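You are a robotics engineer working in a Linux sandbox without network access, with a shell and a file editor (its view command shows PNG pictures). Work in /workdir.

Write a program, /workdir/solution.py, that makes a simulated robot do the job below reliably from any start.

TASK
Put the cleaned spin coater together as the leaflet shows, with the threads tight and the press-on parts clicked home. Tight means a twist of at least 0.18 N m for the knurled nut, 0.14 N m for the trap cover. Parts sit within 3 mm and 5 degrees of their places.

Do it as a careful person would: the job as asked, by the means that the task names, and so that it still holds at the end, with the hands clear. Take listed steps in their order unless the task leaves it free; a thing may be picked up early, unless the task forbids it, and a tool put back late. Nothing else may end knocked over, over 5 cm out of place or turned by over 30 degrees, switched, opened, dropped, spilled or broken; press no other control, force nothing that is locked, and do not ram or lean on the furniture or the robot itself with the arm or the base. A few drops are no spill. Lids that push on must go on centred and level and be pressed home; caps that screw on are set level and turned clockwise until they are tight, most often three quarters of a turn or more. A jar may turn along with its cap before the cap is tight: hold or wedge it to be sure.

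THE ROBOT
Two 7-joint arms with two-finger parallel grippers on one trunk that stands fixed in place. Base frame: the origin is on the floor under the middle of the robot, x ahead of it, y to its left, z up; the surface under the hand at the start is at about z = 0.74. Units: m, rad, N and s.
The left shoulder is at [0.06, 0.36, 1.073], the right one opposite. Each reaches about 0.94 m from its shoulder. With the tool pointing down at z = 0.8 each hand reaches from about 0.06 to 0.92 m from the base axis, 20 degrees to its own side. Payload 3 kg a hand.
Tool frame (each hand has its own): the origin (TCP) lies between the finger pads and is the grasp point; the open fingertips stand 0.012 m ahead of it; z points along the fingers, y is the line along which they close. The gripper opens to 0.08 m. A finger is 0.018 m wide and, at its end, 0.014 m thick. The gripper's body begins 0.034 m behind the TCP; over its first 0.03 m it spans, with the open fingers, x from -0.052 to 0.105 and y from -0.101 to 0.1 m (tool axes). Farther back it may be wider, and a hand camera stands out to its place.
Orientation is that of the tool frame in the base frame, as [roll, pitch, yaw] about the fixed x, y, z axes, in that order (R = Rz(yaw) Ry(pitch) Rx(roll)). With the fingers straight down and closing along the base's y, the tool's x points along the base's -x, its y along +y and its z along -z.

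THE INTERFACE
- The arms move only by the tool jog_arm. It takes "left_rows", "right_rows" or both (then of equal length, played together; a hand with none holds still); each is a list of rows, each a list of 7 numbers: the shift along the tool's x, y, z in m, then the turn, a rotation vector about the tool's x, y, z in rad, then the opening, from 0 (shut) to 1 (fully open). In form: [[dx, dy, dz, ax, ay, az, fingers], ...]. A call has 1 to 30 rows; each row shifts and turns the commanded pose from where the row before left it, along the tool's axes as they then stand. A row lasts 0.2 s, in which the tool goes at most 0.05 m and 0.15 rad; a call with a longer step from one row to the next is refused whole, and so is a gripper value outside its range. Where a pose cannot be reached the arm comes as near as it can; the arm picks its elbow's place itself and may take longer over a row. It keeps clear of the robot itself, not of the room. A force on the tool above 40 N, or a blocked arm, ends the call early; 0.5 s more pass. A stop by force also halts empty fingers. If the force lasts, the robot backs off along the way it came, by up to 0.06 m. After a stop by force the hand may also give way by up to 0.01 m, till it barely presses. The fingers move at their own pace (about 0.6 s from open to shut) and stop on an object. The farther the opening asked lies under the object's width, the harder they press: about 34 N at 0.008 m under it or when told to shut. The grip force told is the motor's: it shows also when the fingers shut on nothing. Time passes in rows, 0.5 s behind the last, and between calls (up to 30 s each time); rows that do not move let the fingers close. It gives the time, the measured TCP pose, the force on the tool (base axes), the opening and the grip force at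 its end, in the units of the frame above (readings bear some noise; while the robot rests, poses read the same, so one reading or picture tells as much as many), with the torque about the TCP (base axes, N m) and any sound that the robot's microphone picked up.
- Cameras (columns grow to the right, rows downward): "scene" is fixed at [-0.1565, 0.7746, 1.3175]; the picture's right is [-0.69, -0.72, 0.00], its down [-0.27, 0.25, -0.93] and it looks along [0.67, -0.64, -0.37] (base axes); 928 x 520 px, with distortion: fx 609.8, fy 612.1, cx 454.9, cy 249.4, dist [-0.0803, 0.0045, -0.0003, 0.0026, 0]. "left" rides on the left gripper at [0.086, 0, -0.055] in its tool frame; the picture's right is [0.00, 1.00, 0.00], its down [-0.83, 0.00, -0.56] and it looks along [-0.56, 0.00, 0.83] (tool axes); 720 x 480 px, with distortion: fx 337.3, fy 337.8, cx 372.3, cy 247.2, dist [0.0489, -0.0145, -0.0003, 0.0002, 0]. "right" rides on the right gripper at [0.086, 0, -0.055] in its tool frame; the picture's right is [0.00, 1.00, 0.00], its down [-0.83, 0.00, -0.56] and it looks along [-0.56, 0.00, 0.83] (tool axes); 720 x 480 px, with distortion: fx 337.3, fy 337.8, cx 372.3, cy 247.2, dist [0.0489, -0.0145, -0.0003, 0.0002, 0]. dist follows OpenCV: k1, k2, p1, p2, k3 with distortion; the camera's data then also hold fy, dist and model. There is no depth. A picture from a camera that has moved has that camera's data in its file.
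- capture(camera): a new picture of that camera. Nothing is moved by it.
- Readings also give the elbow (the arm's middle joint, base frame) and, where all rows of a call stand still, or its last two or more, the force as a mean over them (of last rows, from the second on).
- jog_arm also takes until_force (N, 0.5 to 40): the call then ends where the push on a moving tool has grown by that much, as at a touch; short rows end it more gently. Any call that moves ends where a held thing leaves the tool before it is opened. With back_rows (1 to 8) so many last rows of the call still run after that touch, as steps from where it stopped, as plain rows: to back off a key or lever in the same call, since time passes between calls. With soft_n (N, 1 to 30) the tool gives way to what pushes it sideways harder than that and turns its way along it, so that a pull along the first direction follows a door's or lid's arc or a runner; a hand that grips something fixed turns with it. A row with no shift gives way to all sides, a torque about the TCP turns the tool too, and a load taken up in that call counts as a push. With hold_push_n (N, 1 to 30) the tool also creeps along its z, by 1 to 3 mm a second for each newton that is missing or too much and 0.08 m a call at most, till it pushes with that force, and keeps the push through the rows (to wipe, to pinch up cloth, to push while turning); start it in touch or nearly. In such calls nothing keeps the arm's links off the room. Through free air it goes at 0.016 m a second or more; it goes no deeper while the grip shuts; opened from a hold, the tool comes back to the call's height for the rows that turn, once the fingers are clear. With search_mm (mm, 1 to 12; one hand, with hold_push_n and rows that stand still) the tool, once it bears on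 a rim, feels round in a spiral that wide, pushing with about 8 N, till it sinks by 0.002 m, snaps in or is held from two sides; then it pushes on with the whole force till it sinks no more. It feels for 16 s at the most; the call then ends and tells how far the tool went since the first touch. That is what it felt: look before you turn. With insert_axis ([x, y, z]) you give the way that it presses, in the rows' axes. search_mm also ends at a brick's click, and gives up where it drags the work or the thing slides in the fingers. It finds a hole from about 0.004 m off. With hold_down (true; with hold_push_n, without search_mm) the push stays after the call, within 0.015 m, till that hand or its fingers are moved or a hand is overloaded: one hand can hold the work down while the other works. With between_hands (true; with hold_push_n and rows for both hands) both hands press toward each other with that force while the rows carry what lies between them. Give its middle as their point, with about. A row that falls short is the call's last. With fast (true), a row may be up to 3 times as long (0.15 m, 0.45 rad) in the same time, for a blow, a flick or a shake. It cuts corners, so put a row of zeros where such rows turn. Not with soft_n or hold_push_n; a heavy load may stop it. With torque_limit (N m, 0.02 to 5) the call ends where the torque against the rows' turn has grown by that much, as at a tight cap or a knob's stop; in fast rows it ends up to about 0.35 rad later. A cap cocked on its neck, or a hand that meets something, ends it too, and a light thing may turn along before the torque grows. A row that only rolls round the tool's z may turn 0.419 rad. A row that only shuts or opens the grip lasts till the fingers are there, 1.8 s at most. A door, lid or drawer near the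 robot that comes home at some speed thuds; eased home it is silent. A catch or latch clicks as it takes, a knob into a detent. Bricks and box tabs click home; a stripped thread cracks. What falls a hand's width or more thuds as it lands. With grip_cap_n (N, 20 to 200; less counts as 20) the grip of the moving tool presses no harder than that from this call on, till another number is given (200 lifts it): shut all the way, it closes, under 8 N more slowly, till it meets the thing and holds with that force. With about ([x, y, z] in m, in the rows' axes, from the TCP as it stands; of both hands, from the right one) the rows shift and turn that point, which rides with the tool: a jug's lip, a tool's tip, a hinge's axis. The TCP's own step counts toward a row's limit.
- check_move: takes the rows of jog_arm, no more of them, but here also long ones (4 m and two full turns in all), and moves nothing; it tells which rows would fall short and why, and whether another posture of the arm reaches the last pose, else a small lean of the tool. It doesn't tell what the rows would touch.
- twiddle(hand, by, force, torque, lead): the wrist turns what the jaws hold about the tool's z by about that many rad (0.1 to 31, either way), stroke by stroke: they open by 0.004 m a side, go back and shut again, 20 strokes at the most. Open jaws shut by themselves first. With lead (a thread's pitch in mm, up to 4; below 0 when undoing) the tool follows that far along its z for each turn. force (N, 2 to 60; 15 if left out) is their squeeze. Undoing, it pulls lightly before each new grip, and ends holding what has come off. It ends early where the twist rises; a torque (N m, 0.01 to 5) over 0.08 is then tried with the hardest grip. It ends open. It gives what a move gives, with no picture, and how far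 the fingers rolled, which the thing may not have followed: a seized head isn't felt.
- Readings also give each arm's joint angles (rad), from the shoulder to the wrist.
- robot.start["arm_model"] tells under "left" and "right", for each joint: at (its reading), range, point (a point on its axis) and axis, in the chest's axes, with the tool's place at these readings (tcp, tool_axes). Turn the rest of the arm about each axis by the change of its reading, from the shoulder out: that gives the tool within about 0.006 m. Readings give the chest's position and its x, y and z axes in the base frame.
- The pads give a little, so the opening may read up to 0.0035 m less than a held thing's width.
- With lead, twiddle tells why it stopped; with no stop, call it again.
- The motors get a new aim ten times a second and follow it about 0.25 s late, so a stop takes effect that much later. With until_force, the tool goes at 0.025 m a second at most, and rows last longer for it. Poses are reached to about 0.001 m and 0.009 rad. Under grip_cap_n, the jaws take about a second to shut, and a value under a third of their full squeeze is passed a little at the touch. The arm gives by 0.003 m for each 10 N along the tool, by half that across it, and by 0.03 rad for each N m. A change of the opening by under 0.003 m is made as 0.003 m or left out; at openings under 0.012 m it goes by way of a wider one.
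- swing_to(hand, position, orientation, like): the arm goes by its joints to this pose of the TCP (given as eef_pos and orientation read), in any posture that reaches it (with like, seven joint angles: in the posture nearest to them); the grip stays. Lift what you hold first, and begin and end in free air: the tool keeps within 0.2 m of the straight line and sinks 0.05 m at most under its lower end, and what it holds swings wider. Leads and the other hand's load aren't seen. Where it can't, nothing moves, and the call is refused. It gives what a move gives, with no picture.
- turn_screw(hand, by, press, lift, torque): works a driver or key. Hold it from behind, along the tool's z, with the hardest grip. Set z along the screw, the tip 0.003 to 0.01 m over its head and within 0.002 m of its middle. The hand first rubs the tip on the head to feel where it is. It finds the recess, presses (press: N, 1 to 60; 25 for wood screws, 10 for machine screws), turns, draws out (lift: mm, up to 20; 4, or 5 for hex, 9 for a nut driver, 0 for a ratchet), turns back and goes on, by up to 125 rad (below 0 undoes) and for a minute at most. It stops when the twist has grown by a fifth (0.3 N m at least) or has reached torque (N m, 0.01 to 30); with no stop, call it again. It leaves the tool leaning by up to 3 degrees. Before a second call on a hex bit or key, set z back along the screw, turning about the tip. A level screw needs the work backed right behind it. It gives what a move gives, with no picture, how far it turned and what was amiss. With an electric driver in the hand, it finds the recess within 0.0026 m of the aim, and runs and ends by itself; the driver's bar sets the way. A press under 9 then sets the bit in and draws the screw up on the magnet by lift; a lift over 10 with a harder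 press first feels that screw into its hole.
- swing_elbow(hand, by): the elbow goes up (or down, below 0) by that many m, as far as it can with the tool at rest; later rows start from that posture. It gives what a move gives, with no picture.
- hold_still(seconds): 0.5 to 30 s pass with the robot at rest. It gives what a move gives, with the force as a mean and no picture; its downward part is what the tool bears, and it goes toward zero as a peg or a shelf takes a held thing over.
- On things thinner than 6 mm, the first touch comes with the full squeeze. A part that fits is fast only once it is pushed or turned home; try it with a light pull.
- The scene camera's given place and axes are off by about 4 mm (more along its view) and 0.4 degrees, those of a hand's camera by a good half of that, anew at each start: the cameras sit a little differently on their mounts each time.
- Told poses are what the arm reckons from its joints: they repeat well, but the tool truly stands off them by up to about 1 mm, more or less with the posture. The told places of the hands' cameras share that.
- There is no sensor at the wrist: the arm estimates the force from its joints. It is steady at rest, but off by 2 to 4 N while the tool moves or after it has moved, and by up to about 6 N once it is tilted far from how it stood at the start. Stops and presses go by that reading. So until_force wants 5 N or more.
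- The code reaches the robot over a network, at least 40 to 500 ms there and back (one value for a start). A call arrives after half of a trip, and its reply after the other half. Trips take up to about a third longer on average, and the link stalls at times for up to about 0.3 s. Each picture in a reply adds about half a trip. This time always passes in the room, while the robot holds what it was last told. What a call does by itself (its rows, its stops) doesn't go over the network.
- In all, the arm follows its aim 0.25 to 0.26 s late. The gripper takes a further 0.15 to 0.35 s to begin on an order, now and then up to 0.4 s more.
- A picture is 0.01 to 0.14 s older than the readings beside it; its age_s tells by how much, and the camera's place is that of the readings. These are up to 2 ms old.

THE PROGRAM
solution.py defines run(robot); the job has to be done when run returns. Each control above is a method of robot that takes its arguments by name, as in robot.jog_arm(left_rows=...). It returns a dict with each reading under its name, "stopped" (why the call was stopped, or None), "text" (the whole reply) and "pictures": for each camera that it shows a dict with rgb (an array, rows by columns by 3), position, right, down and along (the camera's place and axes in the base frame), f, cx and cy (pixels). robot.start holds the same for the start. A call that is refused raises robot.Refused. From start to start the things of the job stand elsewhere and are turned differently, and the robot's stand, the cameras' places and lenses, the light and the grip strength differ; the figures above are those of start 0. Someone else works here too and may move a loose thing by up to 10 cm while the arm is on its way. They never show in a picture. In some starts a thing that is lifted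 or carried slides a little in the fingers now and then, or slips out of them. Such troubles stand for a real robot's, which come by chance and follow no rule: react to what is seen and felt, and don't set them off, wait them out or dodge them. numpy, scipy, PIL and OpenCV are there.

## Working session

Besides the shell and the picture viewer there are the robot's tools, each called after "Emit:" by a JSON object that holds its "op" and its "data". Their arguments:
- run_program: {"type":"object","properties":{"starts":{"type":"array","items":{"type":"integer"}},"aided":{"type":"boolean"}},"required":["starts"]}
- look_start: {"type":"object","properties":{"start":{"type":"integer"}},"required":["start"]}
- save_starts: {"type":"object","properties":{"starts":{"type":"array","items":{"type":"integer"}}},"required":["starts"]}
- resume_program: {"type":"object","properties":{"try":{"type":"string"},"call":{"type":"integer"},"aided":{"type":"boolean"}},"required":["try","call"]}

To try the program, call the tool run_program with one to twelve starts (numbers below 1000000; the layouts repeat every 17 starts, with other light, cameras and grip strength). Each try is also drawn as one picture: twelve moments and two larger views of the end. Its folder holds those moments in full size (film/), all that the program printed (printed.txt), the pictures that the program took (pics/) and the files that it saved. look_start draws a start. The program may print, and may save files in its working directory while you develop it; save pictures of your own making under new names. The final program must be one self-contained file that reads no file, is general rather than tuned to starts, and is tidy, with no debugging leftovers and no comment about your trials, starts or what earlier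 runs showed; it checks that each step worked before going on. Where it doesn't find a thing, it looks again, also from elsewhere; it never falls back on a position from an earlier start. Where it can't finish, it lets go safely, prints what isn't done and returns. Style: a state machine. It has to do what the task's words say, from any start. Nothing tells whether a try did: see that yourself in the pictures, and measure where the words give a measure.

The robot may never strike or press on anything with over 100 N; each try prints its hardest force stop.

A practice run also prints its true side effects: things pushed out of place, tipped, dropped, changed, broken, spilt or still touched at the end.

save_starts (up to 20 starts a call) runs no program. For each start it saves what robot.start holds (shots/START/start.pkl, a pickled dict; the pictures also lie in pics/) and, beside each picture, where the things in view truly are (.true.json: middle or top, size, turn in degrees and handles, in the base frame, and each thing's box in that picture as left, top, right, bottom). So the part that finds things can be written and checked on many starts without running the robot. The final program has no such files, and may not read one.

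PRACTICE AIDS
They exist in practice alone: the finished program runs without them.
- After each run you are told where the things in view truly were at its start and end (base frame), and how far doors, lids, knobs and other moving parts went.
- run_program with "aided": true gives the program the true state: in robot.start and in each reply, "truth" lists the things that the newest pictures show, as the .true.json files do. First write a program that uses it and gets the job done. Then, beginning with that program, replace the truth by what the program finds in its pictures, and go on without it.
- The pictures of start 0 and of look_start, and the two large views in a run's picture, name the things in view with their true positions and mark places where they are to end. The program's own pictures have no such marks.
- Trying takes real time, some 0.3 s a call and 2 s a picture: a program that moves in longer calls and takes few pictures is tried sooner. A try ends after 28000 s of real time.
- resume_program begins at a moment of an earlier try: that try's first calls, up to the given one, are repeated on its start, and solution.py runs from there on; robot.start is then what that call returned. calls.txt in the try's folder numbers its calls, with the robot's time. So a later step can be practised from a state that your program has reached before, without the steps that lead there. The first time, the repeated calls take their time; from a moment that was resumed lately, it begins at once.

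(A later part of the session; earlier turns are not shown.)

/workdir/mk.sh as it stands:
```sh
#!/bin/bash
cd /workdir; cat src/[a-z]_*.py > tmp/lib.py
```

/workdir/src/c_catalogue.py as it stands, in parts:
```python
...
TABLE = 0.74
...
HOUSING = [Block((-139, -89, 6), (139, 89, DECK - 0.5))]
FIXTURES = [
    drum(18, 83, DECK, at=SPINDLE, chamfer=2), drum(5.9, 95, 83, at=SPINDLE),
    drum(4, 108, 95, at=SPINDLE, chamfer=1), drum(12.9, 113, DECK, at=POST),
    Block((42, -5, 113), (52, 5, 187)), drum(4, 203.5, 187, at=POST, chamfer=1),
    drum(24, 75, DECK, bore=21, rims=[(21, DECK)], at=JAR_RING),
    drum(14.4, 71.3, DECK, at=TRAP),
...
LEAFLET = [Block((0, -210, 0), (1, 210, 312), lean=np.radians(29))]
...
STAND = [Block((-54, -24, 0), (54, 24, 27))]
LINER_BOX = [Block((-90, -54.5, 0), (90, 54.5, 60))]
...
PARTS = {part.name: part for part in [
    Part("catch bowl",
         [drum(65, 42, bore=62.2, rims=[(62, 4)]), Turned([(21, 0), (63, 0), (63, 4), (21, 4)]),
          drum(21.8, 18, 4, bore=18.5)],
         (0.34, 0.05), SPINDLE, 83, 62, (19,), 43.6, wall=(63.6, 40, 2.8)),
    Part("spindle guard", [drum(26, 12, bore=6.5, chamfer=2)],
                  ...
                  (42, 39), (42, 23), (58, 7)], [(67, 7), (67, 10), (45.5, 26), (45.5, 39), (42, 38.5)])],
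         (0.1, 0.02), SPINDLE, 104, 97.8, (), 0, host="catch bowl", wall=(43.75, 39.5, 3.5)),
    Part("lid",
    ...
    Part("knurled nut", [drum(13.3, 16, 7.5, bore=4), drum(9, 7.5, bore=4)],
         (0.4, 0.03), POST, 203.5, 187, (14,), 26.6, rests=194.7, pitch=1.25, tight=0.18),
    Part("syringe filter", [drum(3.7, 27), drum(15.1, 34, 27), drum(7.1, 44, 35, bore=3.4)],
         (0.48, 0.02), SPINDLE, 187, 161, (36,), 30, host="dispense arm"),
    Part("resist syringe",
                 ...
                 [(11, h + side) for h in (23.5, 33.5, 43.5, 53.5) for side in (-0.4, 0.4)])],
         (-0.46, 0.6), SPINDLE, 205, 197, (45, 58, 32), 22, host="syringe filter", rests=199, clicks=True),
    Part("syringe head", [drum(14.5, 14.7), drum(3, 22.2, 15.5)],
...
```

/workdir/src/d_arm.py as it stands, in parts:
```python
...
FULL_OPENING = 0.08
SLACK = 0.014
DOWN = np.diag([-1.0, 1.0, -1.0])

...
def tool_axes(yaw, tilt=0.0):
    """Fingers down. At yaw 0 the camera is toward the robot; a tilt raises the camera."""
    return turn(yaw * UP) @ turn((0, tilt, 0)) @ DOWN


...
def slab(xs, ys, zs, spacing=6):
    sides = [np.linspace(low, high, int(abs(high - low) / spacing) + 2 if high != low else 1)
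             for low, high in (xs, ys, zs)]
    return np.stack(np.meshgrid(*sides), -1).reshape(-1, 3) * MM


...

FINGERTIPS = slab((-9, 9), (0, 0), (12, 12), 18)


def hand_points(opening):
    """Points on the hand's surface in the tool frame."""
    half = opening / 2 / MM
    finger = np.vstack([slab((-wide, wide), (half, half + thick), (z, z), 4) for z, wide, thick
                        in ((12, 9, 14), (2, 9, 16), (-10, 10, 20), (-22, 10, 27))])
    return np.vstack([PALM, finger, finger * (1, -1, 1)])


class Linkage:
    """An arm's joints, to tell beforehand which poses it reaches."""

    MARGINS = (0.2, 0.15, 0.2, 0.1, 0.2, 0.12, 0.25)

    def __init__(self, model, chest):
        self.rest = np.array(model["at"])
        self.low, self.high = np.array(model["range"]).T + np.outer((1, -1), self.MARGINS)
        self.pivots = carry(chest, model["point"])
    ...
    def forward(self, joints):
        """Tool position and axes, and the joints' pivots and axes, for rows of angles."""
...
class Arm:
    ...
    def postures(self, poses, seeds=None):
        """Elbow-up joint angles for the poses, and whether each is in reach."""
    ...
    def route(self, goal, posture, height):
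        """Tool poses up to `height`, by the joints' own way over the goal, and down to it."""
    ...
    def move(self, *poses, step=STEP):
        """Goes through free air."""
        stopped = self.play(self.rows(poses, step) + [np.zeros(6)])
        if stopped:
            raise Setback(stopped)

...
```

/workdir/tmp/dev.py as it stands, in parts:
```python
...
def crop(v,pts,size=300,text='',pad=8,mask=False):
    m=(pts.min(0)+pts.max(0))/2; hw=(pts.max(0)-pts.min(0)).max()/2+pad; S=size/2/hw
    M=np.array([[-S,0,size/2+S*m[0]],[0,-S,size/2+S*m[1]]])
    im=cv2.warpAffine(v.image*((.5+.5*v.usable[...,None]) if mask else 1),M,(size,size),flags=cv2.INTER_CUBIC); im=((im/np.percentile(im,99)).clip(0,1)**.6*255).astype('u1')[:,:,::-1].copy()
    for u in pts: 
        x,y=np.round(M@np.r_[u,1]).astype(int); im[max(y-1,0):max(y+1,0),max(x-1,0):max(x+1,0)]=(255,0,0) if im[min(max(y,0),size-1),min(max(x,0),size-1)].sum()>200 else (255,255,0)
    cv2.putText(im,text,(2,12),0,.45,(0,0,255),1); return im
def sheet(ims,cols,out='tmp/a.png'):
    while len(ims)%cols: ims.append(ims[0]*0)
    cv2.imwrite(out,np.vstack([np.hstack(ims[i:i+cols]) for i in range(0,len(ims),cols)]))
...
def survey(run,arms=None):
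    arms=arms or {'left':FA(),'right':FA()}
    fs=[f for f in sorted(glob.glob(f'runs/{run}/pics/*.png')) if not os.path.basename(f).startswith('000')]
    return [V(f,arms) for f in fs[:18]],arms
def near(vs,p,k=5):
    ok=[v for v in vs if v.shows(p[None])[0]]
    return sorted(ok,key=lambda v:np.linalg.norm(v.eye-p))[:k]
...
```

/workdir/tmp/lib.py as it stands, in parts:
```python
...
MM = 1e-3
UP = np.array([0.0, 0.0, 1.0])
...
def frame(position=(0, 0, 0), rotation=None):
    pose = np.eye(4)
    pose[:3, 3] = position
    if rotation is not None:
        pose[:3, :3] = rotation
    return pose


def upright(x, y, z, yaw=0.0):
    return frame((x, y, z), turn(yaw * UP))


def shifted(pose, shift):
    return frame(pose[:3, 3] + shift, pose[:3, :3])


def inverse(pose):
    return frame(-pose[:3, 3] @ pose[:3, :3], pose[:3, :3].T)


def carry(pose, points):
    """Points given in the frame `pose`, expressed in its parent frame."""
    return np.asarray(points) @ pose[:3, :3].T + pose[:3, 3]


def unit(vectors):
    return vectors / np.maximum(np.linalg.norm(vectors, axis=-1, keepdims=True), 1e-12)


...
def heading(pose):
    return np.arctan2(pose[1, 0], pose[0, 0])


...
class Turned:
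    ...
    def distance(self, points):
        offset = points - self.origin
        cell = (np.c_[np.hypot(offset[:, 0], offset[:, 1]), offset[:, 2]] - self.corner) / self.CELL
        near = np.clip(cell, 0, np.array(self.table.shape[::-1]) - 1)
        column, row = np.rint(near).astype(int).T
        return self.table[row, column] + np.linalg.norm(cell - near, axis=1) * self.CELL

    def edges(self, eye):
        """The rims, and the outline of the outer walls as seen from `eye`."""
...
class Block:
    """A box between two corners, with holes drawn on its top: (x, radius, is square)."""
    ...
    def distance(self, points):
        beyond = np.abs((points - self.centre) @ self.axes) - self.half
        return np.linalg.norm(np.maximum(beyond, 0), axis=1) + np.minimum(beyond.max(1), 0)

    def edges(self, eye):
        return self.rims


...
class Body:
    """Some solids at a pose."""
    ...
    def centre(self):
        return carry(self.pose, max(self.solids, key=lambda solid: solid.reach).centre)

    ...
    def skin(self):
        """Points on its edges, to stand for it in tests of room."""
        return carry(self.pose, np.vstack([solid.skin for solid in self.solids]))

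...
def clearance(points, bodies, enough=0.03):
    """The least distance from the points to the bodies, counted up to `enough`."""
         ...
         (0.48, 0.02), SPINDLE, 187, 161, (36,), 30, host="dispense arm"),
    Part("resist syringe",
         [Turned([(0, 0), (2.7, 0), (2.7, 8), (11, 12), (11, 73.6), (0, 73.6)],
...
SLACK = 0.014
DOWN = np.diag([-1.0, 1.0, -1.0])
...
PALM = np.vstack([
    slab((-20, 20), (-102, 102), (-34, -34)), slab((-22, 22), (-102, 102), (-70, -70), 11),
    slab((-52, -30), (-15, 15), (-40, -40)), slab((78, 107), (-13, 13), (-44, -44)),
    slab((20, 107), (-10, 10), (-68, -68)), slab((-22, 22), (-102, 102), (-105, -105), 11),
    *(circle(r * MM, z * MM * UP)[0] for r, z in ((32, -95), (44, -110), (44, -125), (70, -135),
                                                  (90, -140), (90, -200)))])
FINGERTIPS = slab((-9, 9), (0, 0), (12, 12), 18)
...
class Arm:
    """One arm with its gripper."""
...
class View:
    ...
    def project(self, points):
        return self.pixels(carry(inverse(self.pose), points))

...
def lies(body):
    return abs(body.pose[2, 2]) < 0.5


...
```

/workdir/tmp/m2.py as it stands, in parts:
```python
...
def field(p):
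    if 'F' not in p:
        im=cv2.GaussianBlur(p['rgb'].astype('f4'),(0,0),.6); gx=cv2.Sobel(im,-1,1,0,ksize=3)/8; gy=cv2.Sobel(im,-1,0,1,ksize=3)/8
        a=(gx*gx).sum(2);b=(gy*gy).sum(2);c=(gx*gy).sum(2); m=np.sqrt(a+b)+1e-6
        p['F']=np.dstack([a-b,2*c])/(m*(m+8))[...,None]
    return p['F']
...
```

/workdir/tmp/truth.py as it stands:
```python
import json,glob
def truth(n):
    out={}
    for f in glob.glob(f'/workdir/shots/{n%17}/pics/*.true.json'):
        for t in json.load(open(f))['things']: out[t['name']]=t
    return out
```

```bash
cd /workdir; cat > src/g_planner.py <<'EOF'


# --------------------------------------------------------------------------------------
# What is known of the table, and how to move among it
# --------------------------------------------------------------------------------------

AMPLE, SCANT = 7 * MM, 1.5 * MM
HIGH = 1.08
STANDOFF = 0.065
OVER_MOUTH = 0.055
FOREARM = 0.07
SPINS = [upright(0, 0, 0, angle) for angle in np.radians(np.arange(0, 360, 10))]
OTHER_HAND = [Block((-110, -110, -12), (110, 110, 400))]


def back(pose, distance):
    """The tool's pose drawn back along its fingers."""
    return pose @ frame((0, 0, -distance))


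def park_pose(side):
    return frame((0.34, side * 0.58, HIGH), DOWN)


@dataclass
class Target:
    """Where a part is to be put: at any of some poses, straight down from `depth` above them."""

    poses: list
    depth: float = 0.0
    final: bool = False


@dataclass
class Bench:
    """Where everything stands. The poses of mounted parts are kept in the base's frame."""

    base: Body = None
    surroundings: list = field(default_factory=list)
    loose: dict = field(default_factory=dict)
    mounted: dict = field(default_factory=dict)

    def on_base(self, name):
        return Body(PARTS[name].solids, self.base.pose @ self.mounted[name])

    def assembly(self, but=None):
        return [self.base, *(self.on_base(name) for name in self.mounted if name != but)]

    def obstacles(self, but=None):
        return [*self.assembly(but), *self.surroundings,
                *(body for name, body in self.loose.items() if name != but)]

    def goal(self, part):
        """The part's pose when it is home."""
        if part.host is None:
            return self.base.pose @ part.home
        host = self.on_base(part.host).pose @ inverse(PARTS[part.host].home) @ part.home
        return upright(*host[:2, 3], (self.base.pose @ part.home)[2, 3], heading(self.base.pose))

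    def target(self, part):
        return Target([self.goal(part) @ spin for spin in spins_of(part)], (part.mouth - part.seat) * MM, True)


@dataclass
class Way:
    """A few tool poses to pass, the first being the one that matters, and the room left there."""

    merit: float
    room: float
    poses: np.ndarray
    posture: np.ndarray


@dataclass
class Plan:
    merit: float
    arm: Arm
    pick: Way
    width: float
    target: Target


def spins_of(part):
    """The turns about its axis that leave the part as it is."""
    return SPINS[:1] if part.offsets else SPINS


def spread(poses, points):
    """The points as carried by each of the poses."""
    return np.vstack([carry(pose, points) for pose in poses])


def hand_room(hand, lowest, passed, bodies):
    """The room round the hand at its lowest pose, above that, and at other poses that it passes.

    A small gap under the fingertips will do.
    """
    room = clearance(carry(lowest, hand), bodies, AMPLE)
    if room > SCANT:
        rising = [shifted(lowest, height * MM * UP) for height in (6, 20, 40, 60)]
        room = clearance(spread([*rising, *passed], hand), bodies, AMPLE)
    if room > SCANT:
        above = [shifted(pose, height * UP) for pose in passed[-2:] for height in (0.04, 0.09, 0.15)]
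        room = clearance(spread(above, hand[::3]), bodies, room) if above else room
    return room


def forearm_room(arm, joints, bodies):
    pivots = arm.linkage.forward(np.atleast_2d(joints))[2]
    points = np.linspace(pivots[:, 3], pivots[:, 5], 8).reshape(-1, 3)
    return clearance(np.vstack([points, pivots[:, 6]]), bodies, FOREARM + 0.03) - FOREARM


def best_way(arm, ways, room_of, bodies):
    """Of some ways the one that is in easy reach all along and leaves most room."""
    ways = np.array(ways)
    joints, reached = arm.postures(ways[:, 0])
    ease = np.minimum(joints - arm.linkage.low, arm.linkage.high - joints).min(1)
    for poses in ways.transpose(1, 0, 2, 3)[1:]:
        if reached.any():
            joints[reached], still = arm.postures(poses[reached], joints[reached])
            reached[reached] = still
    costs = (np.clip(1 - ease / 0.3, 0, 1) + 0.2 * np.abs(joints[:, 6] + 0.4) + np.abs(joints[:, 4])) * MM
    best = None
    for index in sorted(np.flatnonzero(reached), key=costs.__getitem__):
        if best and best.merit >= AMPLE - costs[index]:
            break
        room = min(room_of(ways[index]), AMPLE)
        if room > SCANT and (not best or room - costs[index] > best.merit):
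            if forearm_room(arm, joints[index], bodies) > 0:
                best = Way(room - costs[index], room, ways[index], joints[index])
    return best


class Planner:
    """Chooses hands, grasps and ways."""

    def __init__(self, bench, arms):
        self.bench, self.arms = bench, arms

    def around(self, arm, but=None):
        """What this arm has to keep clear of, the other hand being parked."""
        parked = Body(OTHER_HAND, frame(park_pose(-arm.side)[:3, 3]))
        return [*self.bench.obstacles(but), parked]

    @staticmethod
    def holds(part, body):
        """Ways to hold the part, easiest first: a cost, the tool in the part's frame, the width."""
        leans = (0, 15, -15, 25, -25, 35, 45)
        if lies(body):
            grips = [(rank, (0, 0, grip), side * 90 + lean, 0, 0, part.width)
                     for rank, grip in enumerate(part.grips) for side in (-1, 1) for lean in leans]
        else:
            grips = [(rank + order / 2, (x, 0, grip), lean, yaw, 0, part.width)
                     for rank, grip in enumerate(part.grips) for order, x in enumerate(part.offsets or (0,))
                     for yaw in (0, np.pi)[:1 + bool(part.offsets)] for lean in leans]
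            if part.wall:
                radius, grip, thickness = part.wall
                grips += [(3 * bool(part.grips), (0, 0, grip), lean, 0, side * radius, thickness)
                          for side in (-1, 1) for lean in leans]
        holds = [((rank + abs((lean + 45) % 90 - 45) / 10 + (lean < -45)) * MM,
                  frame(np.array(point) * MM, tool_axes(yaw, np.radians(lean))) @ frame((0, aside * MM, 0)),
                  width * MM) for rank, point, lean, yaw, aside, width in grips]
        return sorted(holds, key=lambda hold: hold[0])

    def picking(self, arm, part, body, tools, width):
        """The best of some tool poses to take the body with.

        The way's poses: at the grasp, lifted, and standing off.
        """
        bodies, hand = self.around(arm, part.name), hand_points(width + SLACK)

        def room_of(way):
            palm = carry(way[0], PALM)
            own = min(clearance(palm, [body], AMPLE) + AMPLE / 2, palm[:, 2].min() - TABLE)
            passed = [back(way[0], 0.02), back(way[0], 0.04), *way[1:]]
            return min(own, hand_room(hand, way[0], passed, bodies)) if own > SCANT else own

        ways = [(tool, shifted(tool, 0.06 * UP), back(tool, STANDOFF)) for tool in tools]
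        return best_way(arm, ways, room_of, bodies)

    def placing(self, arm, part, hold, width, target):
        """The best way to bring the part, which lies at `hold` in the tool, to the target.

        The way's poses: home, over the target, drawn back from home, and with the target in view.
        """
        bodies, hand = self.around(arm, part.name), hand_points(width + SLACK / 2)
        load = Body(part.solids, hold).skin

        def room_of(way):
            home, over, away, view = way
            between = shifted(over, (view - over)[:3, 3] / 2)
            room = hand_room(hand, home, [back(home, 0.02), over, between, away, view], bodies)
            if room > SCANT:
                room = min(room, clearance(spread([over, between, view], load), bodies) - 5 * MM)
            return room

        ways = []
        for pose in target.poses:
            home = pose @ inverse(hold)
            over = shifted(home, (target.depth + OVER_MOUTH) * UP)
            if home[2, 2] > -0.6:
                aside = (0, 0.06 * arm.side * np.sign(home[2, 0]), -0.1)
            else:
                aside = (-min(np.abs(load[:, 0]).max(), 0.06), 0, 0)
            ways.append((home, over, back(home, 0.045), over @ frame(aside) if target.final else over))
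        return best_way(arm, ways, room_of, bodies)

    def transfer(self, part, body, target, active):
        """The best hand and grasp to bring the part from where `body` is to the target."""
        spins, best = spins_of(part), None
        if lies(body):
            body, spins = Body(body.solids, squared(body.pose)), SPINS[::len(SPINS) // 2]
        floor = min(body.skin[:, 2].min(), TABLE + 0.01) + 1.5 * MM
        for cost, tool, width in self.holds(part, body):
            if best and best.merit >= AMPLE - cost - 1.5 * MM:
                break
            pairs = [(spin, pose) for spin in spins if (pose := body.pose @ spin @ tool)[2, 2] < -0.6]
            lift = max(floor - carry(pairs[0][1], FINGERTIPS)[:, 2].min(), 0) * UP
            tools = [shifted(pose, lift) for _, pose in pairs]
            hold = inverse(tools[0]) @ body.pose
            for arm in self.arms:
                pick = self.picking(arm, part, body, tools, width)
                place = pick and self.placing(arm, part, hold, width, target)
                if place:
                    merit = pick.merit + place.merit - AMPLE - cost - 0.5 * MM * (arm is not active)
                    if not best or merit > best.merit:
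                        best = Plan(merit, arm, pick, width, target)
        return best

    def free_spots(self, part, count=6):
        """Places on the table, handy and clear of everything else, to put the part down at."""
        others = np.vstack([body.skin[:, :2] for body in self.bench.obstacles(part.name)])
        grid = np.array(list(itertools.product(np.arange(0.38, 0.7, 0.02), np.arange(-0.4, 0.41, 0.02))))
        room = np.array([np.linalg.norm(others - spot, axis=1).min() for spot in grid])
        room[self.bench.base.solids[0].distance(carry(inverse(self.bench.base.pose), np.c_[
            grid, np.full(len(grid), TABLE + 0.03)])) < 0] = 0
        merit = np.minimum(room, 0.14) - 0.05 * np.linalg.norm(grid - (0.5, 0), axis=1)
        merit[room < min(part.radius, 0.07) + 0.025] = 0
        spots = []
        while merit.max() > 0 and len(spots) < count:
            spots.append(grid[merit.argmax()])
            merit[np.linalg.norm(grid - spots[-1], axis=1) < 0.12] = 0
        return spots

    def plan(self, part, active):
        """The next transfer of a loose part: to its place, or else to a spot from which that works."""
        body, home = self.bench.loose[part.name], self.bench.target(part)
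        direct = self.transfer(part, body, home, active)
        if direct:
            return direct
        turning = lies(body) or bool(part.offsets)
        pose = squared(body.pose) if lies(body) else body.pose
        pose = shifted(pose, -(*body.centre[:2], body.skin[:, 2].min())[0] * 0 - np.array(
            (*body.centre[:2], body.skin[:, 2].min())))
        for spot in self.free_spots(part):
            for yaw in np.radians((0, 30, -30, 60, -60, 90, -90, 135, -135, 180)[:10 if turning else 1]):
                there = Body(part.solids, upright(*spot, TABLE, yaw) @ pose)
                if clearance(there.skin, self.bench.obstacles(part.name)) > 0.02:
                    poses = [there.pose @ spin for spin in (SPINS[:1] if turning else SPINS)]
                    first = self.transfer(part, body, Target(poses), active)
                    if first and self.transfer(part, there, home, active):
                        return first
        return None

    def strokes(self, arm, part, goal):
        """The longest free turn of the upright tool round a threaded part: first pose, posture, angle."""
        bodies, hand = self.around(arm, part.name), hand_points(part.width * MM + SLACK)
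        pace = np.radians(7.5)
        tool = goal @ frame(part.grips[0] * MM * UP, DOWN)
        (middle,), _ = arm.postures([tool])
        rolls = np.arange(arm.linkage.low[6] + 0.2, arm.linkage.high[6] - 0.2, pace)
        sense = np.sign(arm.linkage.axes[6] @ arm.linkage.tool[:3, 2])
        rolls = rolls[::int(sense)]
        tools = [tool @ upright(0, 0, 0, sense * (roll - middle[6])) for roll in rolls]
        joints, reached = arm.postures(tools, [(*middle[:6], roll) for roll in rolls])
        longest, run = [], []
        for index, pose in enumerate(tools):
            free = reached[index] and hand_room(hand, pose, [], bodies) > 5 * MM
            run = run + [index] if free else []
            longest = max(longest, run, key=len)
        return (tools[longest[0]], joints[longest[0]], pace * (len(longest) - 1)) if longest else None

    def travel(self, arm, goal, posture=None, load=np.zeros((0, 3)), but=None):
        """Moves the arm to the goal, no higher than it takes to clear everything well."""
        if posture is None:
            (posture,), _ = arm.postures([goal])
        bodies, points = self.bench.obstacles(but) if self.bench.base else [], hand_points(arm.opening)
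        points = np.vstack([points[::2], load])
        lowest = max(min(arm.pose[2, 3], goal[2, 3]), TABLE + 0.12)
        for height in np.arange(lowest if bodies else HIGH, HIGH + 0.1, 0.03):
            poses, joints = arm.route(goal, posture, height)
            if min(clearance(spread(poses[:-1], points), bodies), forearm_room(arm, joints, bodies)) > 0.025:
                break
        arm.move(*poses)
EOF
python3 - <<'EOF'
import re
s=open('/workdir/src/g_planner.py').read()
s=s.replace('''        pose = shifted(pose, -(*body.centre[:2], body.skin[:, 2].min())[0] * 0 - np.array(
            (*body.centre[:2], body.skin[:, 2].min())))
''','''        pose = shifted(pose, -np.array((*body.centre[:2], body.skin[:, 2].min())))
''')
s=s.replace('''def spins_of(part):''','''def squared(pose):
    """The pose of something that lies on its side, rolled till its x is upright."""
    along = pose[:3, 2]
    across = unit(np.cross(along, UP))
    return frame(pose[:3, 3], np.transpose([np.cross(across, along), across, along]))


def spins_of(part):''')
open('/workdir/src/g_planner.py','w').write(s)
s=open('/workdir/src/c_catalogue.py').read()
s=s.replace('wall=(43.75, 39.5, 3.5)','wall=(43.75, 41.5, 3.5)').replace('POST, 203.5, 187, (14,)','POST, 203.5, 187, (15,)')
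open('/workdir/src/c_catalogue.py','w').write(s)
EOF
cat > tmp/p1.py <<'EOF'
from dev import *
import sys
class R: pass
def setup(n):
    r=R(); r.start=pickle.load(open(f'shots/{n}/start.pkl','rb')); arms=[Arm(r,'right'),Arm(r,'left')]
    Bp,O,F=pickle.load(open('tmp/layouts.pkl','rb'))[n]
    b=Bench(Body(HOUSING+FIXTURES,Bp),[Body({'L':LEAFLET,'S':STAND,'B':LINER_BOX}[k],p) for k,p in O],{k:Body(PARTS[k].solids,p) for k,p in F.items()})
    if n==4: b.loose['syringe filter'].pose[2,3]+=.004
    return b,arms,Planner(b,arms)
if __name__=='__main__':
  for n in (map(int,sys.argv[1:]) if sys.argv[1:] else sorted(pickle.load(open('tmp/layouts.pkl','rb')))):
    b,arms,pl=setup(n); act=None; out=[]; t=time.time()
    for k,part in PARTS.items():
        while k in b.loose:
            g=b.goal(part); t1=time.time(); p=pl.plan(part,act); s=k.split()[-1][:4]+k[0]*('chuck' in k); t1=time.time()-t1
            if p is None: out.append(s+':NONE'+'<%.0fs>'%t1)
            else:
                act=p.arm; tool=p.pick.poses[0]; pose=b.loose[k].pose; pose=squared(pose) if lies(b.loose[k]) else pose
                hold=inverse(tool)@pose; w=pl.placing(act,part,hold,p.width,p.target); tl=round(np.degrees(np.arcsin(tool[2,0])))
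                x='%s%s'%(act.hand[0].upper(),('%+d'%tl if tl else '')+('w' if p.width<.005 else ''))
                if min(p.pick.room,w.room if w else 0)<.0069: x+='(%.0f,%.0f)'%(p.pick.room*1e3,w.room*1e3 if w else -1)
                if part.pitch: x+=str([round(float(q[2]),1) if q else 0 for q in (pl.strokes(a,part,g) for a in arms)])
                if 'resist' in k and w: x+='u%d'%np.degrees(np.arctan2(w.poses[0][2,0],-w.poses[0][2,2]))
                if t1>5: x+='<%.0fs>'%t1
                if len(x)>1: out.append(s+':'+x)
                if not p.target.final:
                    b.loose[k]=Body(part.solids,w.poses[0]@hold); out.append(s+'->%s'%b.loose[k].centre[:2]); continue
            del b.loose[k]
        b.mounted[k]=part.home
    print(n,'%.0fs'%(time.time()-t),' '.join(out),flush=True)
EOF
./mk.sh; (timeout 550 python3 tmp/p1.py 0 1 4 6 8 > tmp/p1a.txt 2>&1 &  timeout 550 python3 tmp/p1.py 10 12 13 15 > tmp/p1b.txt 2>&1; wait); cat tmp/p1a.txt tmp/p1b.txt
```

```text
0 15s ring:Lw cove:R[2.2, 1.0] chucs:R-15(7,5) chucm:R(2,4) arm:L-15 arm->[0.42 0.  ] nut:R[4.7, 4.7] filt:R(7,6) syri:R+15u105
1 14s ring:Lw knob:L(6,7) cove:L[1.4, 2.0] chucs:L(7,4) chucm:L-15(7,6) nut:L[4.7, 4.7] filt:L(7,6) syri:Lu90
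4 23s ring:Lw cove:R[2.2, 0.9] chucs:R+25 chucm:R-15 arm:L+15 nut:R-15[4.7, 4.7] filt:NONE<6s> syri:Ru90
6 22s adap:L+15 ring:L+15w ring->[ 0.4  -0.08] ring:Lw knob:R-25 jar:L+15 cove:L+35[0, 2.1] chucs:L(7,4) chucm->[ 0.4  -0.08] chucm:L-15(7,6) nut:L[4.7, 4.7] filt:L(7,6) syri:Ru90
8 16s ring:L+15w ring->[0.5  0.28] ring:Lw cove:R[2.2, 1.0] chucs:R(7,4) chucm:R-15(7,6) nut:L[4.7, 4.7] filt:L(7,6) syri:Ru90
10 17s ring:Lw cove:R[2.2, 0.9] chucs:R+25 chucm:R+15(7,6) nut:L[4.7, 4.7] filt:L(7,6) syri:R+45(4,7)u44 syri->[ 0.38 -0.14] syri:Lu90
12 99s chucl:L+15 ring:Lw cove:R[2.2, 1.3] chucs:R-15(7,5) chucm:R-15(7,6) nut:L[4.7, 4.7] filt:L(7,6) syri:NONE<86s>
13 11s adap:R+15 ring:Lw elem:R+15 cove:R-15[0, 0.7] chucs:R(7,4) chucm:R-15(7,6) nut:R[4.7, 4.7] filt:R(7,6) syri:Ru90
15 18s ring:Lw cove:R[1.2, 2.2] chucs:L+25 chucm:R+15(7,6) nut:L[4.7, 4.7] filt:L-15(7,5) syri:R+45(3,7)u44<5s> syri->[ 0.5  -0.14] syri:Ru90
```

```bash
cd /workdir; python3 - <<'EOF'
s=open('/workdir/src/g_planner.py').read()
old=s[s.index("        leans = (0, 15, -15, 25, -25, 35, 45)"):s.index("    def picking(")]
new='''        leans = (0, 15, -15, 25, -25, 35, 45)
        if lies(body):
            grips = [(rank + (side < 0), (0, 0, grip), side * 90 + lean, 0, 0, part.width)
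                     for rank, grip in enumerate(part.grips) for side in (-1, 1) for lean in leans]
        else:
            grips = [(rank + order / 2, (x, 0, grip + tip_drop(lean)), lean, yaw, 0, part.width)
                     for rank, grip in enumerate(part.grips) for order, x in enumerate(part.offsets or (0,))
                     for yaw in (0, np.pi)[:1 + bool(part.offsets)] for lean in leans]
            if part.wall:
                radius, grip, thickness = part.wall
                grips += [(3 * bool(part.grips), (0, 0, grip + tip_drop(lean)), lean, 0, side * radius, thickness)
                          for side in (-1, 1) for lean in leans]
        holds = [((rank + abs((lean + 45) % 90 - 45) / 10) * MM,
                  frame(np.array(point) * MM, tool_axes(yaw, np.radians(lean))) @ frame((0, aside * MM, 0)),
                  width * MM) for rank, point, lean, yaw, aside, width in grips]
        return sorted(holds, key=lambda hold: hold[0])

'''
s=s.replace(old,new)
s=s.replace('''def spread(poses, points):''','''def tip_drop(lean):
    """How many mm lower the fingertips' corner comes when the tool leans by so many degrees."""
    return (FINGERTIPS[0, 2] + (FINGERTIPS @ tool_axes(0, np.radians(lean)).T)[:, 2].min()) / -MM


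def spread(poses, points):''')
open('/workdir/src/g_planner.py','w').write(s)
s=open('/workdir/src/c_catalogue.py').read()
s=s.replace('SPINDLE, 187, 161, (36,), 30','SPINDLE, 187, 161, (37.5,), 30')
open('/workdir/src/c_catalogue.py','w').write(s)
EOF
./mk.sh; cat > tmp/p3.py <<'EOF'
from p1 import *
print([round(tip_drop(l),1) for l in (0,15,-15,45)])
for n in (12,10,15,0):
  b,arms,pl=setup(n)
  for k,part in PARTS.items():
    if 'resist' in k: break
    b.loose.pop(k); b.mounted[k]=part.home
  body=b.loose[k]; body=Body(body.solids,squared(body.pose)); L=inverse(b.base.pose)
  print(n,'base',b.base.pose[:2,3],np.degrees(heading(b.base.pose)),'tip',carry(L,body.pose[:3,3])*1e3,'top',carry(L@body.pose,(0,0,.0736))*1e3, 'world',body.centre)
  print('  others',[(kk,carry(L,x.centre)[:2]*1e3) for kk,x in b.loose.items() if kk!=k],[carry(L,x.centre)[:2]*1e3 for x in b.surroundings])
EOF
python3 tmp/p3.py
```

```text
[np.float64(-0.0), np.float64(1.9), np.float64(1.9), np.float64(2.8)]
12 base [0.46 0.11] -63.41245011717571 tip [433.57  74.85  11.  ] top [475.92 135.05  11.  ] world [ 0.76 -0.25  0.75]
  others [('syringe head', array([292.36, -81.75]))] [array([377.94, 305.48]), array([379.87, 146.06]), array([-242.46,  669.17])]
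10 base [0.59 0.09] -90.09795810158583 tip [239.31 -45.75  11.  ] top [ 197.37 -106.24   11.  ] world [ 0.51 -0.13  0.75]
  others [('syringe head', array([539.26,  27.52]))] [array([256.3 , 322.09]), array([301.79, 175.55]), array([-487.41,  363.17])]
15 base [0.46 0.09] 4.751626203990323 tip [  71.08 -196.27   10.99] top [  -0.84 -180.63   10.99] world [ 0.51 -0.09  0.75]
  others [('syringe head', array([ -48.38, -395.04]))] [array([ 412.12, -330.34]), array([ 267.41, -374.93]), array([523.55, 395.98])]
0 base [0.66 0.01] -87.12892849612898 tip [ 182.31 -221.92   11.  ] top [ 161.18 -151.42   11.  ] world [ 0.48 -0.17  0.75]
  others [('syringe head', array([238.13, -71.33]))] [array([211.28, 271.34]), array([326.91, 135.09]), array([-449.31,  364.1 ])]
```

```bash
cd /workdir; cat > tmp/p3.py <<'EOF'
from p1 import *
n=12
b,arms,pl=setup(n)
for k,part in PARTS.items():
    if 'resist' in k: break
    b.loose.pop(k); b.mounted[k]=part.home
body=b.loose[k]; body=Body(body.solids,squared(body.pose))
names=['base',*b.mounted,'leaf','stand','box',*[x for x in b.loose if x!=k]]
for cost,tool,w in pl.holds(part,body)[:30]:
    p=[q for s in SPINS[::18] if (q:=body.pose@s@tool)[2,2]<-.6][0]; p=shifted(p,max(TABLE+.0015-carry(p,FINGERTIPS)[:,2].min(),0)*UP)
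    r=sorted((round(clearance(carry(p,hand_points(w+SLACK)),[x])*1e3,1),nn) for x,nn in zip(b.obstacles(k),names))[0]
    print(round(cost*1e3,1),tool[2,3],p[:3,0],r[1],r[0],arms[0].postures([p])[1],bool(pl.picking(arms[0],part,body,[p],w)))
print([ (x.pose[:2,3],np.degrees(heading(x.pose))) for x in b.surroundings],body.pose[:3,3],body.pose[:3,2])
EOF
python3 tmp/p3.py
```

```text
0.0 0.045 [ 0.99 -0.15 -0.  ] stand -3.5 [ True] False
1.0 0.045 [-0.99  0.15  0.  ] stand -3.5 [ True] False
1.0 0.058 [ 0.99 -0.15 -0.  ] stand -3.5 [ True] False
1.5 0.045 [ 0.96 -0.14  0.26] stand -4.5 [ True] False
1.5 0.045 [ 0.96 -0.14 -0.26] stand -3.6 [ True] False
2.0 0.058 [-0.99  0.15  0.  ] stand -3.5 [ True] False
2.0 0.032 [ 0.99 -0.15 -0.  ] stand -4.3 [ True] False
2.5 0.045 [-0.96  0.14  0.26] stand -3.6 [ True] False
2.5 0.045 [-0.96  0.14 -0.26] stand -4.5 [ True] False
2.5 0.045 [ 0.9  -0.13  0.42] stand -6.0 [ True] False
2.5 0.045 [ 0.9  -0.13 -0.42] stand -3.4 [False] False
2.5 0.058 [ 0.96 -0.14  0.26] stand -4.5 [ True] False
2.5 0.058 [ 0.96 -0.14 -0.26] stand -1.1 [ True] False
3.0 0.032 [-0.99  0.15  0.  ] stand -4.3 [ True] False
3.5 0.045 [-0.9   0.13  0.42] stand -3.4 [False] False
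3.5 0.045 [-0.9   0.13 -0.42] stand -6.0 [ True] False
3.5 0.045 [ 0.81 -0.12  0.57] stand -7.1 [ True] False
3.5 0.058 [-0.96  0.14  0.26] stand -1.1 [ True] False
3.5 0.058 [-0.96  0.14 -0.26] stand -4.5 [ True] False
3.5 0.058 [ 0.9  -0.13  0.42] stand -5.0 [ True] False
3.5 0.058 [ 0.9  -0.13 -0.42] leaf -0.5 [False] False
3.5 0.032 [ 0.96 -0.14  0.26] stand -4.5 [ True] False
3.5 0.032 [ 0.96 -0.14 -0.26] stand -4.5 [ True] False
4.5 0.045 [-0.81  0.12  0.57] stand -3.7 [False] False
4.5 0.045 [ 0.7  -0.1   0.71] stand -7.1 [ True] False
4.5 0.058 [-0.9   0.13  0.42] leaf -0.5 [False] False
4.5 0.058 [-0.9   0.13 -0.42] stand -5.0 [ True] False
4.5 0.058 [ 0.81 -0.12  0.57] stand -5.1 [ True] False
4.5 0.032 [-0.96  0.14  0.26] stand -4.5 [ True] False
4.5 0.032 [-0.96  0.14 -0.26] stand -4.5 [ True] False
[(array([ 0.83, -0.09]), np.float64(0.068395083326532)), (array([ 0.76, -0.16]), np.float64(90.0090643906973)), (array([0.95, 0.63]), np.float64(91.91210901988002))] [ 0.72 -0.24  0.75] [ 0.99 -0.15  0.  ]
```

```bash
cd /workdir; cat > tmp/p4.py <<'EOF'
from p1 import *
b,arms,pl=setup(12)
vs,ar=survey('007_start29')
body=b.loose['resist syringe']; st=b.surroundings[1]
ims=[]
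for v in near(vs,body.centre,4):
    pts=np.vstack([v.project(x.edges(v.eye)[0]) for x in (body,st)]); ims.append(crop(v,pts,400,v.name,pad=20))
sheet(ims,4)
print(clearance(body.skin,[st],.1), st.pose[:3,3]*1e3, body.pose[:3,3]*1e3, carry(body.pose,(0,0,.0736))*1e3)
EOF
python3 tmp/p4.py
```

```text
0.017043220082255076 [ 762.7  -160.23  740.  ] [ 723.06 -240.13  751.  ] [ 795.84 -251.05  751.  ]
```

View /workdir/tmp/a.png

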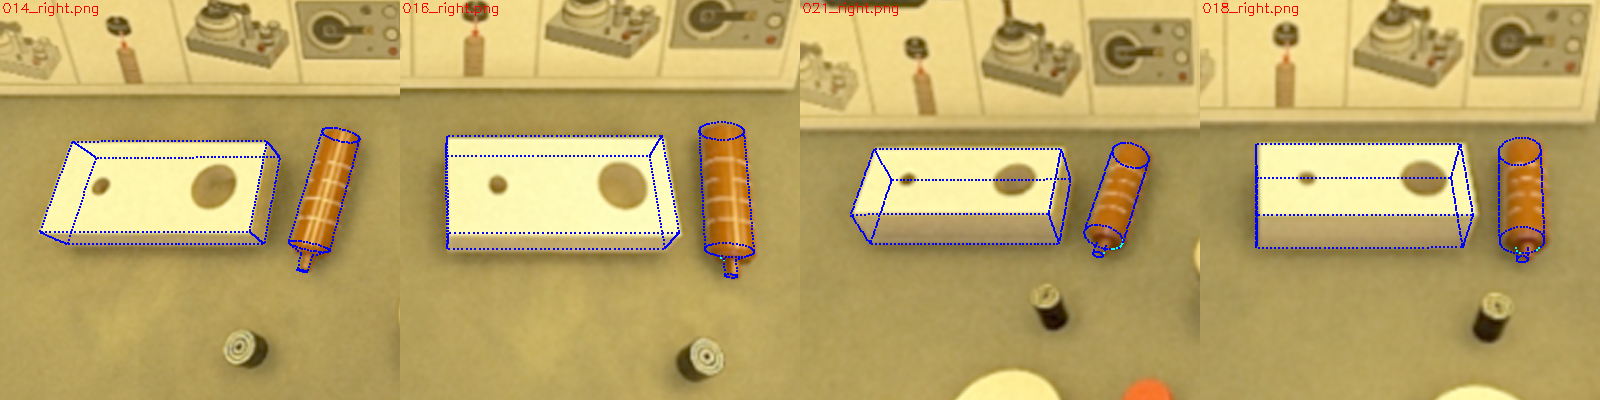

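```bash
cd /workdir; python3 - <<'EOF'
s=open('/workdir/src/g_planner.py').read()
s=s.replace('''    def holds(part, body):''','''    def holds(part, body, target):''')
s=s.replace('''            grips = [(rank + (side < 0), (0, 0, grip), side * 90 + lean, 0, 0, part.width)
                     for rank, grip in enumerate(part.grips) for side in (-1, 1) for lean in leans]
''','''            grips = [(rank + (side < 0) + 3 * bool(roll), (0, 0, grip), side * 90 + lean, roll, 0, part.width)
                     for rank, grip in enumerate(part.grips) for side in (-1, 1) for lean in leans
                     for roll in ((0,) if target.final else (0, -0.17, 0.17))]
''')
s=s.replace('''        floor = min(body.skin[:, 2].min(), TABLE + 0.01) + 1.5 * MM
        for cost, tool, width in self.holds(part, body):''','''        for cost, tool, width in self.holds(part, body, target):''')
s=s.replace('''            pairs = [(spin, pose) for spin in spins if (pose := body.pose @ spin @ tool)[2, 2] < -0.6]
            lift = max(floor - carry(pairs[0][1], FINGERTIPS)[:, 2].min(), 0) * UP
            tools = [shifted(pose, lift) for _, pose in pairs]
''','''            tools = [pose for spin in spins if (pose := body.pose @ spin @ tool)[2, 2] < -0.6]
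            sunk = TABLE + 1.5 * MM - carry(tools[0], finger_points(width + SLACK))[:, 2].min()
            tools = [back(pose, max(sunk, 0) / -pose[2, 2]) for pose in tools]
''')
s=s.replace('''    return (FINGERTIPS[0, 2] + (FINGERTIPS @ tool_axes(0, np.radians(lean)).T)[:, 2].min()) / -MM
''','''    return 12 * np.cos(np.radians(lean)) + 9 * abs(np.sin(np.radians(lean))) - 12
''')
s=s.replace("hand_points(width + SLACK / 2)\n        load","hand_points(width + RELEASE)\n        load")
open('/workdir/src/g_planner.py','w').write(s)
s=open('/workdir/src/d_arm.py').read()
s=s.replace("SLACK = 0.014\n","SLACK, RELEASE = 0.010, 0.006\n")
old=s[s.index("\nFINGERTIPS ="):s.index("class Linkage")]
s=s.replace(old,'''
def finger_points(opening):
    half = opening / 2 / MM
    finger = np.vstack([slab((-wide, wide), (half, half + thick), (z, z), 4) for z, wide, thick
                        in ((12, 9, 14), (2, 9, 16.5), (-6, 9.5, 19), (-14, 10, 21.5), (-24, 10, 26))])
    return np.vstack([finger, finger * (1, -1, 1)])


def hand_points(opening):
    """Points on the hand's surface in the tool frame."""
    return np.vstack([PALM, finger_points(opening)])


''')
open('/workdir/src/d_arm.py','w').write(s)
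s=open('/workdir/src/c_catalogue.py').read()
s=s.replace('(45, 58, 32), 22','(45, 58, 32, 66), 22')
open('/workdir/src/c_catalogue.py','w').write(s)
EOF
./mk.sh; (timeout 550 python3 tmp/p1.py 0 1 4 6 8 > tmp/p1a.txt 2>&1 &  timeout 550 python3 tmp/p1.py 10 12 13 15 > tmp/p1b.txt 2>&1; wait); cat tmp/p1a.txt tmp/p1b.txt
```

```text
0 19s bowl:L(7,7) ring:Lw cove:R[2.2, 1.0] chucs:R-15(7,7) chucm:R(2,5) arm:L-15 arm->[0.42 0.  ] nut:R[4.7, 4.7] filt:R(7,7) syri:R+15u105 head:R(7,7)
1 16s bowl:L(7,7) ring:Lw knob:L(6,7) cove:L[1.4, 2.0] chucs:R-15(7,7) chucm:L-15 nut:L[4.7, 4.7] filt:L(7,7) syri:Lu90 head:L(7,7)
4 17s bowl:L(7,7) ring:Lw cove:R[2.2, 0.9] chucs:R-15(7,7) chucm:R-15 arm:L+15 nut:R-15[4.7, 4.7] filt:R(7,7) syri:Ru90 head:R(7,7)
6 16s bowl:L(7,7) adap:L+15 ring:L+15w knob:R-25 jar:L+15 cove:L+35(7,6)[0, 2.1] chucs:R-15(7,7) chucm:R+25(7,2) nut:L[4.7, 4.7] filt:L(7,7) syri:Ru90 head:R(7,7)
8 13s bowl:L(7,7) ring:L+15w cove:R[2.2, 1.0] chucs:R(7,4) chucm:L+15 nut:L[4.7, 4.7] filt:L(7,7) syri:Ru90 head:L(7,7)
10 17s bowl:L(7,7) ring:Lw cove:R[2.2, 0.9] chucs:R-15(7,7) chucm:R+15 nut:L[4.7, 4.7] filt:L(7,7) syri:Lu0 syri->[ 0.38 -0.14] syri:Lu90 head:R(7,7)
12 23s bowl:L(7,7) chucl:L+15 ring:Lw cove:R[2.2, 1.3] chucs:R-15(7,7) chucm:L+15 nut:L[4.7, 4.7] filt:L(7,7) syri:R+15(2,7)u15<8s> syri->[0.68 0.2 ] syri:Lu90 head:L(7,7)
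13 12s bowl:R(7,7) adap:R+15 ring:Lw elem:R+15 cove:R+15[0, 0.7] chucs:R(7,4) chucm:L+15 nut:R[4.7, 4.7] filt:R(7,7) syri:Ru90 head:R(7,7)
15 19s bowl:L(7,7) ring:Lw cove:R[1.2, 2.2] chucs:R-15(7,7) chucm:R+15 nut:L[4.7, 4.7] filt:L+15(7,7) syri:Lu0<5s> syri->[ 0.5  -0.14] syri:Lu90 head:L(7,7)
```

```bash
cd /workdir; grep -n -A4 "^\[" runs/013*/printed.txt | cut -c1-200 | head -20; grep -n "stroke" runs/013*/printed.txt | cut -c1-160|head -12; head -24 runs/011*/printed.txt | cut -c1-200; python3 - <<'EOF'
import sys; sys.path.insert(0,'tmp')
from truth import truth
for n in range(17):
    t=truth(n); print(n,[(k[:6],t[k]['centre'][2],t[k]['size']) for k in t if 'resist' in k or 'filter' in k])
print(truth(0)['catch bowl'])
EOF
```

```text
21:[0.12 0.16 0.2  0.18 0.16 0.1  0.15 0.2  0.16 0.19 0.17 0.12 0.19 0.17 0.15 0.08 0.11 0.22 0.12 0.2  0.21 0.05 0.16 0.27 0.17 0.29 0.31 0.37 0.54 0.52 0.45 0.37 0.49
22- 0.3  0.2  0.21 0.52 0.63]
23-open t=983 h=199.4 xy=[46.84  0.28] F=[-1.9  0.7  1.5] M=[-0.29 -0.07  0.19] open=39.6 gf=0 stop=None {}
24-== filter right pick clearance 14.9 q [ 0.1   0.92 -0.    1.44 -0.    0.77 -0.25]
25-grip t=995 h=34.5 xy=[439.17 173.42] F=[-1.2  1.6 -0.5] M=[-0.37 -0.07  0.11] open=28.6 gf=43 stop=None {}
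--
35:[0.3  0.89 0.38 1.32 1.34 1.38 0.98]
36-   err [-1.4   1.62  1.1 ] [-2.99 -4.52 -7.55]
37-   err [ 3.    0.27 -0.43] [-1.8  -2.43 -6.35]
38-syr touch t=1044 h=244.2 xy=[-54.86   2.75] F=[2.7 1.5 1.2] M=[ 0.07 -0.16  0.36] open=20.5 gf=43 stop=stopped in row 8 (right hand): the force on the tool changed by as much as was asked; the comm
39-syr search t=1062 h=243.6 xy=[-52.6    3.94] F=[ 2.3 -0.6  6.4] M=[ 0.16 -0.31  0.27] open=20.3 gf=43 stop=None {'the right tool went since the first touch': [0.0016, -0.0023, -0.0004]}
--
41:[0.3  0.   0.19 1.99 0.   1.14 0.48]
42-== head right pick clearance 7.5 q [ 0.47  0.9  -0.    1.56 -0.    0.68 -2.15]
43-grip t=1087 h=14.1 xy=[194.76  89.26] F=[-1.4 -0.1  0.2] M=[-0.14 -0.13  0.18] open=27.7 gf=43 stop=None {}
44-place clearance 14.9 q [ 0.83  0.79  0.    1.07 -0.    1.29 -0.22]
45-top t=1097 h=299.1 xy=[-58.01  -0.3 ] F=[-1.   0.1  0.1] M=[-0.12 -0.09  0.19] open=27.7 gf=43 stop=None {}
13:stroke 2.40 t=856 h=208.4 xy=[47.58 -0.96] F=[-1.5 -0.2 -0.2] M=[-0.13 -0.1   0.15] open=25.2 gf=44 stop=None {}
14:stroke 4.80 t=867 h=207.8 xy=[46.86 -1.32] F=[-2.5 -2.8  0.1] M=[-0.08 -0.14  0.2 ] open=25.7 gf=43 stop=None {}
15:stroke 4.80 t=877 h=206.7 xy=[46.76 -1.42] F=[-5.7 -2.4  0.3] M=[ 0.03 -0.23  0.21] open=25.2 gf=44 stop=None {}
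16:stroke 4.80 t=889 h=205.9 xy=[46.65 -1.51] F=[-4.  -0.9 -0.1] M=[-0.3  -0.07  0.06] open=25.2 gf=43 stop=None {}
17:stroke 4.80 t=900 h=205.3 xy=[46.76 -1.32] F=[-6.   1.1 -0.1] M=[-0.28 -0.08  0.15] open=25.6 gf=43 stop=None {}
18:stroke 4.40 t=911 h=204.3 xy=[46.63 -1.91] F=[-8.6 -2.6 -0.5] M=[ 0.1  -0.24  0.04] open=25.2 gf=43 stop=None {}
19:stroke 4.80 t=921 h=203.7 xy=[47.79 -0.77] F=[-3.6 -0.4  0.5] M=[-0.31  0.12  0.22] open=25.2 gf=43 stop=None {}
20:stroke 4.40 t=932 h=203.4 xy=[46.83 -2.02] F=[-9.2 -1.5 -0.3] M=[ 0.06 -0.11  0.07] open=25.0 gf=43 stop=None {}
regrip t=727 h=103.7 xy=[110.62  57.73] F=[-1.8 -1.1  0.3] M=[-0.12 -0.08  0.18] open=35.6 gf=43 stop=None {}
stroke bearing -0.80 t=731 h=103.3 xy=[111.38  56.79] F=[-4.4 -4.5  1.3] M=[-0.04 -0.14  0.13] open=35.6 gf=43 stop=None {}
regrip t=738 h=103.1 xy=[110.66  58.53] F=[-0.9  0.   1.1] M=[-0.14 -0.08  0.13] open=36.4 gf=43 stop=None {}
stroke bearing -0.79 t=742 h=102.6 xy=[111.88  56.87] F=[-7.4 -4.5  2.6] M=[-0.2   0.07  0.18] open=36.4 gf=43 stop=None {}
regrip t=749 h=102.5 xy=[110.51  57.44] F=[-1.2 -0.7 -1.4] M=[-0.29 -0.14  0.19] open=35.5 gf=43 stop=None {}
stroke bearing -0.81 t=754 h=101.9 xy=[110.58  56.83] F=[-3.6 -4.9 -1.2] M=[-0.07 -0.22  0.16] open=35.5 gf=43 stop=None {}
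regrip t=760 h=103.1 xy=[110.56  58.54] F=[-0.9 -2.6  0.5] M=[-0.23 -0.1   0.31] open=36.2 gf=43 stop=None {}
stroke bearing -0.78 t=764 h=102.6 xy=[111.98  56.86] F=[-6.6 -7.4  2.8] M=[0.05 0.18 0.14] open=36.2 gf=43 stop=None {}
regrip t=770 h=103.0 xy=[110.49  57.14] F=[-4.5 -2.6  1. ] M=[-0.15 -0.09  0.27] open=35.3 gf=43 stop=None {}
stroke bearing -0.49 t=774 h=102.8 xy=[110.68  56.83] F=[-2.6  0.8  0.3] M=[-0.2  -0.14  0.14] open=35.3 gf=43 stop=stopped in row 14 (right hand): the torque grew by the amount asked; the commanded p
rest t=776 h=102.8 xy=[110.68  56.83] F=[-2.5  1.3 -0.3] M=[-0.2  -0.13  0.15] open=35.3 gf=43 stop=None {}
open t=777 h=102.7 xy=[110.78  56.82] F=[-2.   0.5 -0.4] M=[-0.21 -0.12  0.25] open=46.3 gf=0 stop=None {}
grip arm t=797 h=28.4 xy=[-188.7  -148.29] F=[-0.5 -0.5  3.1] M=[ 0.11 -0.12 -0.16] open=0.0 gf=25 stop=None {}
   err [0.72 0.37 0.3 ] [ 1.59 -0.   -3.33]
   err [-0.33 -0.68  0.1 ] [ 1.59 -0.   -3.33]
arm touch t=814 h=180.7 xy=[-5.    0.71] F=[1.1 0.2 0.4] M=[-0.02  0.19  0.11] open=0.0 gf=26 stop=None {}
arm push t=817 h=157.8 xy=[-4.35  1.78] F=[-0.8  0.4 12.5] M=[-0.58  0.01  0.12] open=0.0 gf=25 stop=None {}
== nut right pick clearance 14.9 q [ 0.29  0.67 -0.    2.02  0.    0.45 -0.23]
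   err [ 0.12  0.19 -0.8 ] [-3.59  2.    0.01]
   err [ 0.14 -0.04  0.8 ] [-3.59  2.    0.01]
   err [ 0.14 -0.04 -0.1 ] [-3.59  2.    0.01]
grip t=837 h=14.1 xy=[334.66  30.46] F=[-0.8  0.5 -0.8] M=[-0.07 -0.12  0.19] open=25.9 gf=43 stop=None {}
place clearance 1.9 q [ 0.72  0.58 -0.    1.6   0.    0.97 -0.85]
   err [-0.97  1.63  0.3 ] [5.59 0.01 3.2 ]
0 [('syring', 0.762, [0.03, 0.03, 0.044]), ('resist', 0.751, [0.022, 0.022, 0.074])]
1 [('syring', 0.762, [0.03, 0.03, 0.044]), ('resist', 0.751, [0.022, 0.022, 0.074])]
2 [('syring', 0.762, [0.03, 0.03, 0.044]), ('resist', 0.751, [0.022, 0.022, 0.074])]
3 [('syring', 0.762, [0.03, 0.03, 0.044]), ('resist', 0.751, [0.022, 0.022, 0.074])]
4 [('syring', 0.766, [0.03, 0.03, 0.044]), ('resist', 0.751, [0.022, 0.022, 0.074])]
5 [('syring', 0.762, [0.03, 0.03, 0.044]), ('resist', 0.751, [0.022, 0.022, 0.074])]
6 [('syring', 0.762, [0.03, 0.03, 0.044]), ('resist', 0.751, [0.022, 0.022, 0.074])]
7 [('syring', 0.762, [0.03, 0.03, 0.044]), ('resist', 0.751, [0.022, 0.022, 0.074])]
8 [('syring', 0.762, [0.03, 0.03, 0.044]), ('resist', 0.751, [0.022, 0.022, 0.074])]
9 [('syring', 0.762, [0.03, 0.03, 0.044]), ('resist', 0.751, [0.022, 0.022, 0.074])]
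10 [('syring', 0.762, [0.03, 0.03, 0.044]), ('resist', 0.751, [0.022, 0.022, 0.074])]
11 [('syring', 0.762, [0.03, 0.03, 0.044]), ('resist', 0.751, [0.022, 0.022, 0.074])]
12 [('syring', 0.762, [0.03, 0.03, 0.044]), ('resist', 0.751, [0.022, 0.022, 0.074])]
13 [('syring', 0.762, [0.03, 0.03, 0.044]), ('resist', 0.751, [0.022, 0.022, 0.074])]
14 [('syring', 0.762, [0.03, 0.03, 0.044]), ('resist', 0.751, [0.022, 0.022, 0.074])]
15 [('syring', 0.762, [0.03, 0.03, 0.044]), ('resist', 0.751, [0.022, 0.022, 0.074])]
16 [('syring', 0.762, [0.03, 0.03, 0.044]), ('resist', 0.751, [0.022, 0.022, 0.074])]
{'name': 'catch bowl', 'centre': [0.722, 0.237, 0.761], 'size': [0.13, 0.13, 0.042], 'yaw': 0.0, 'tilt': 0, 'foot_top_z': [0.74, 0.782], 'box': [385, 158, 507, 276]}
```

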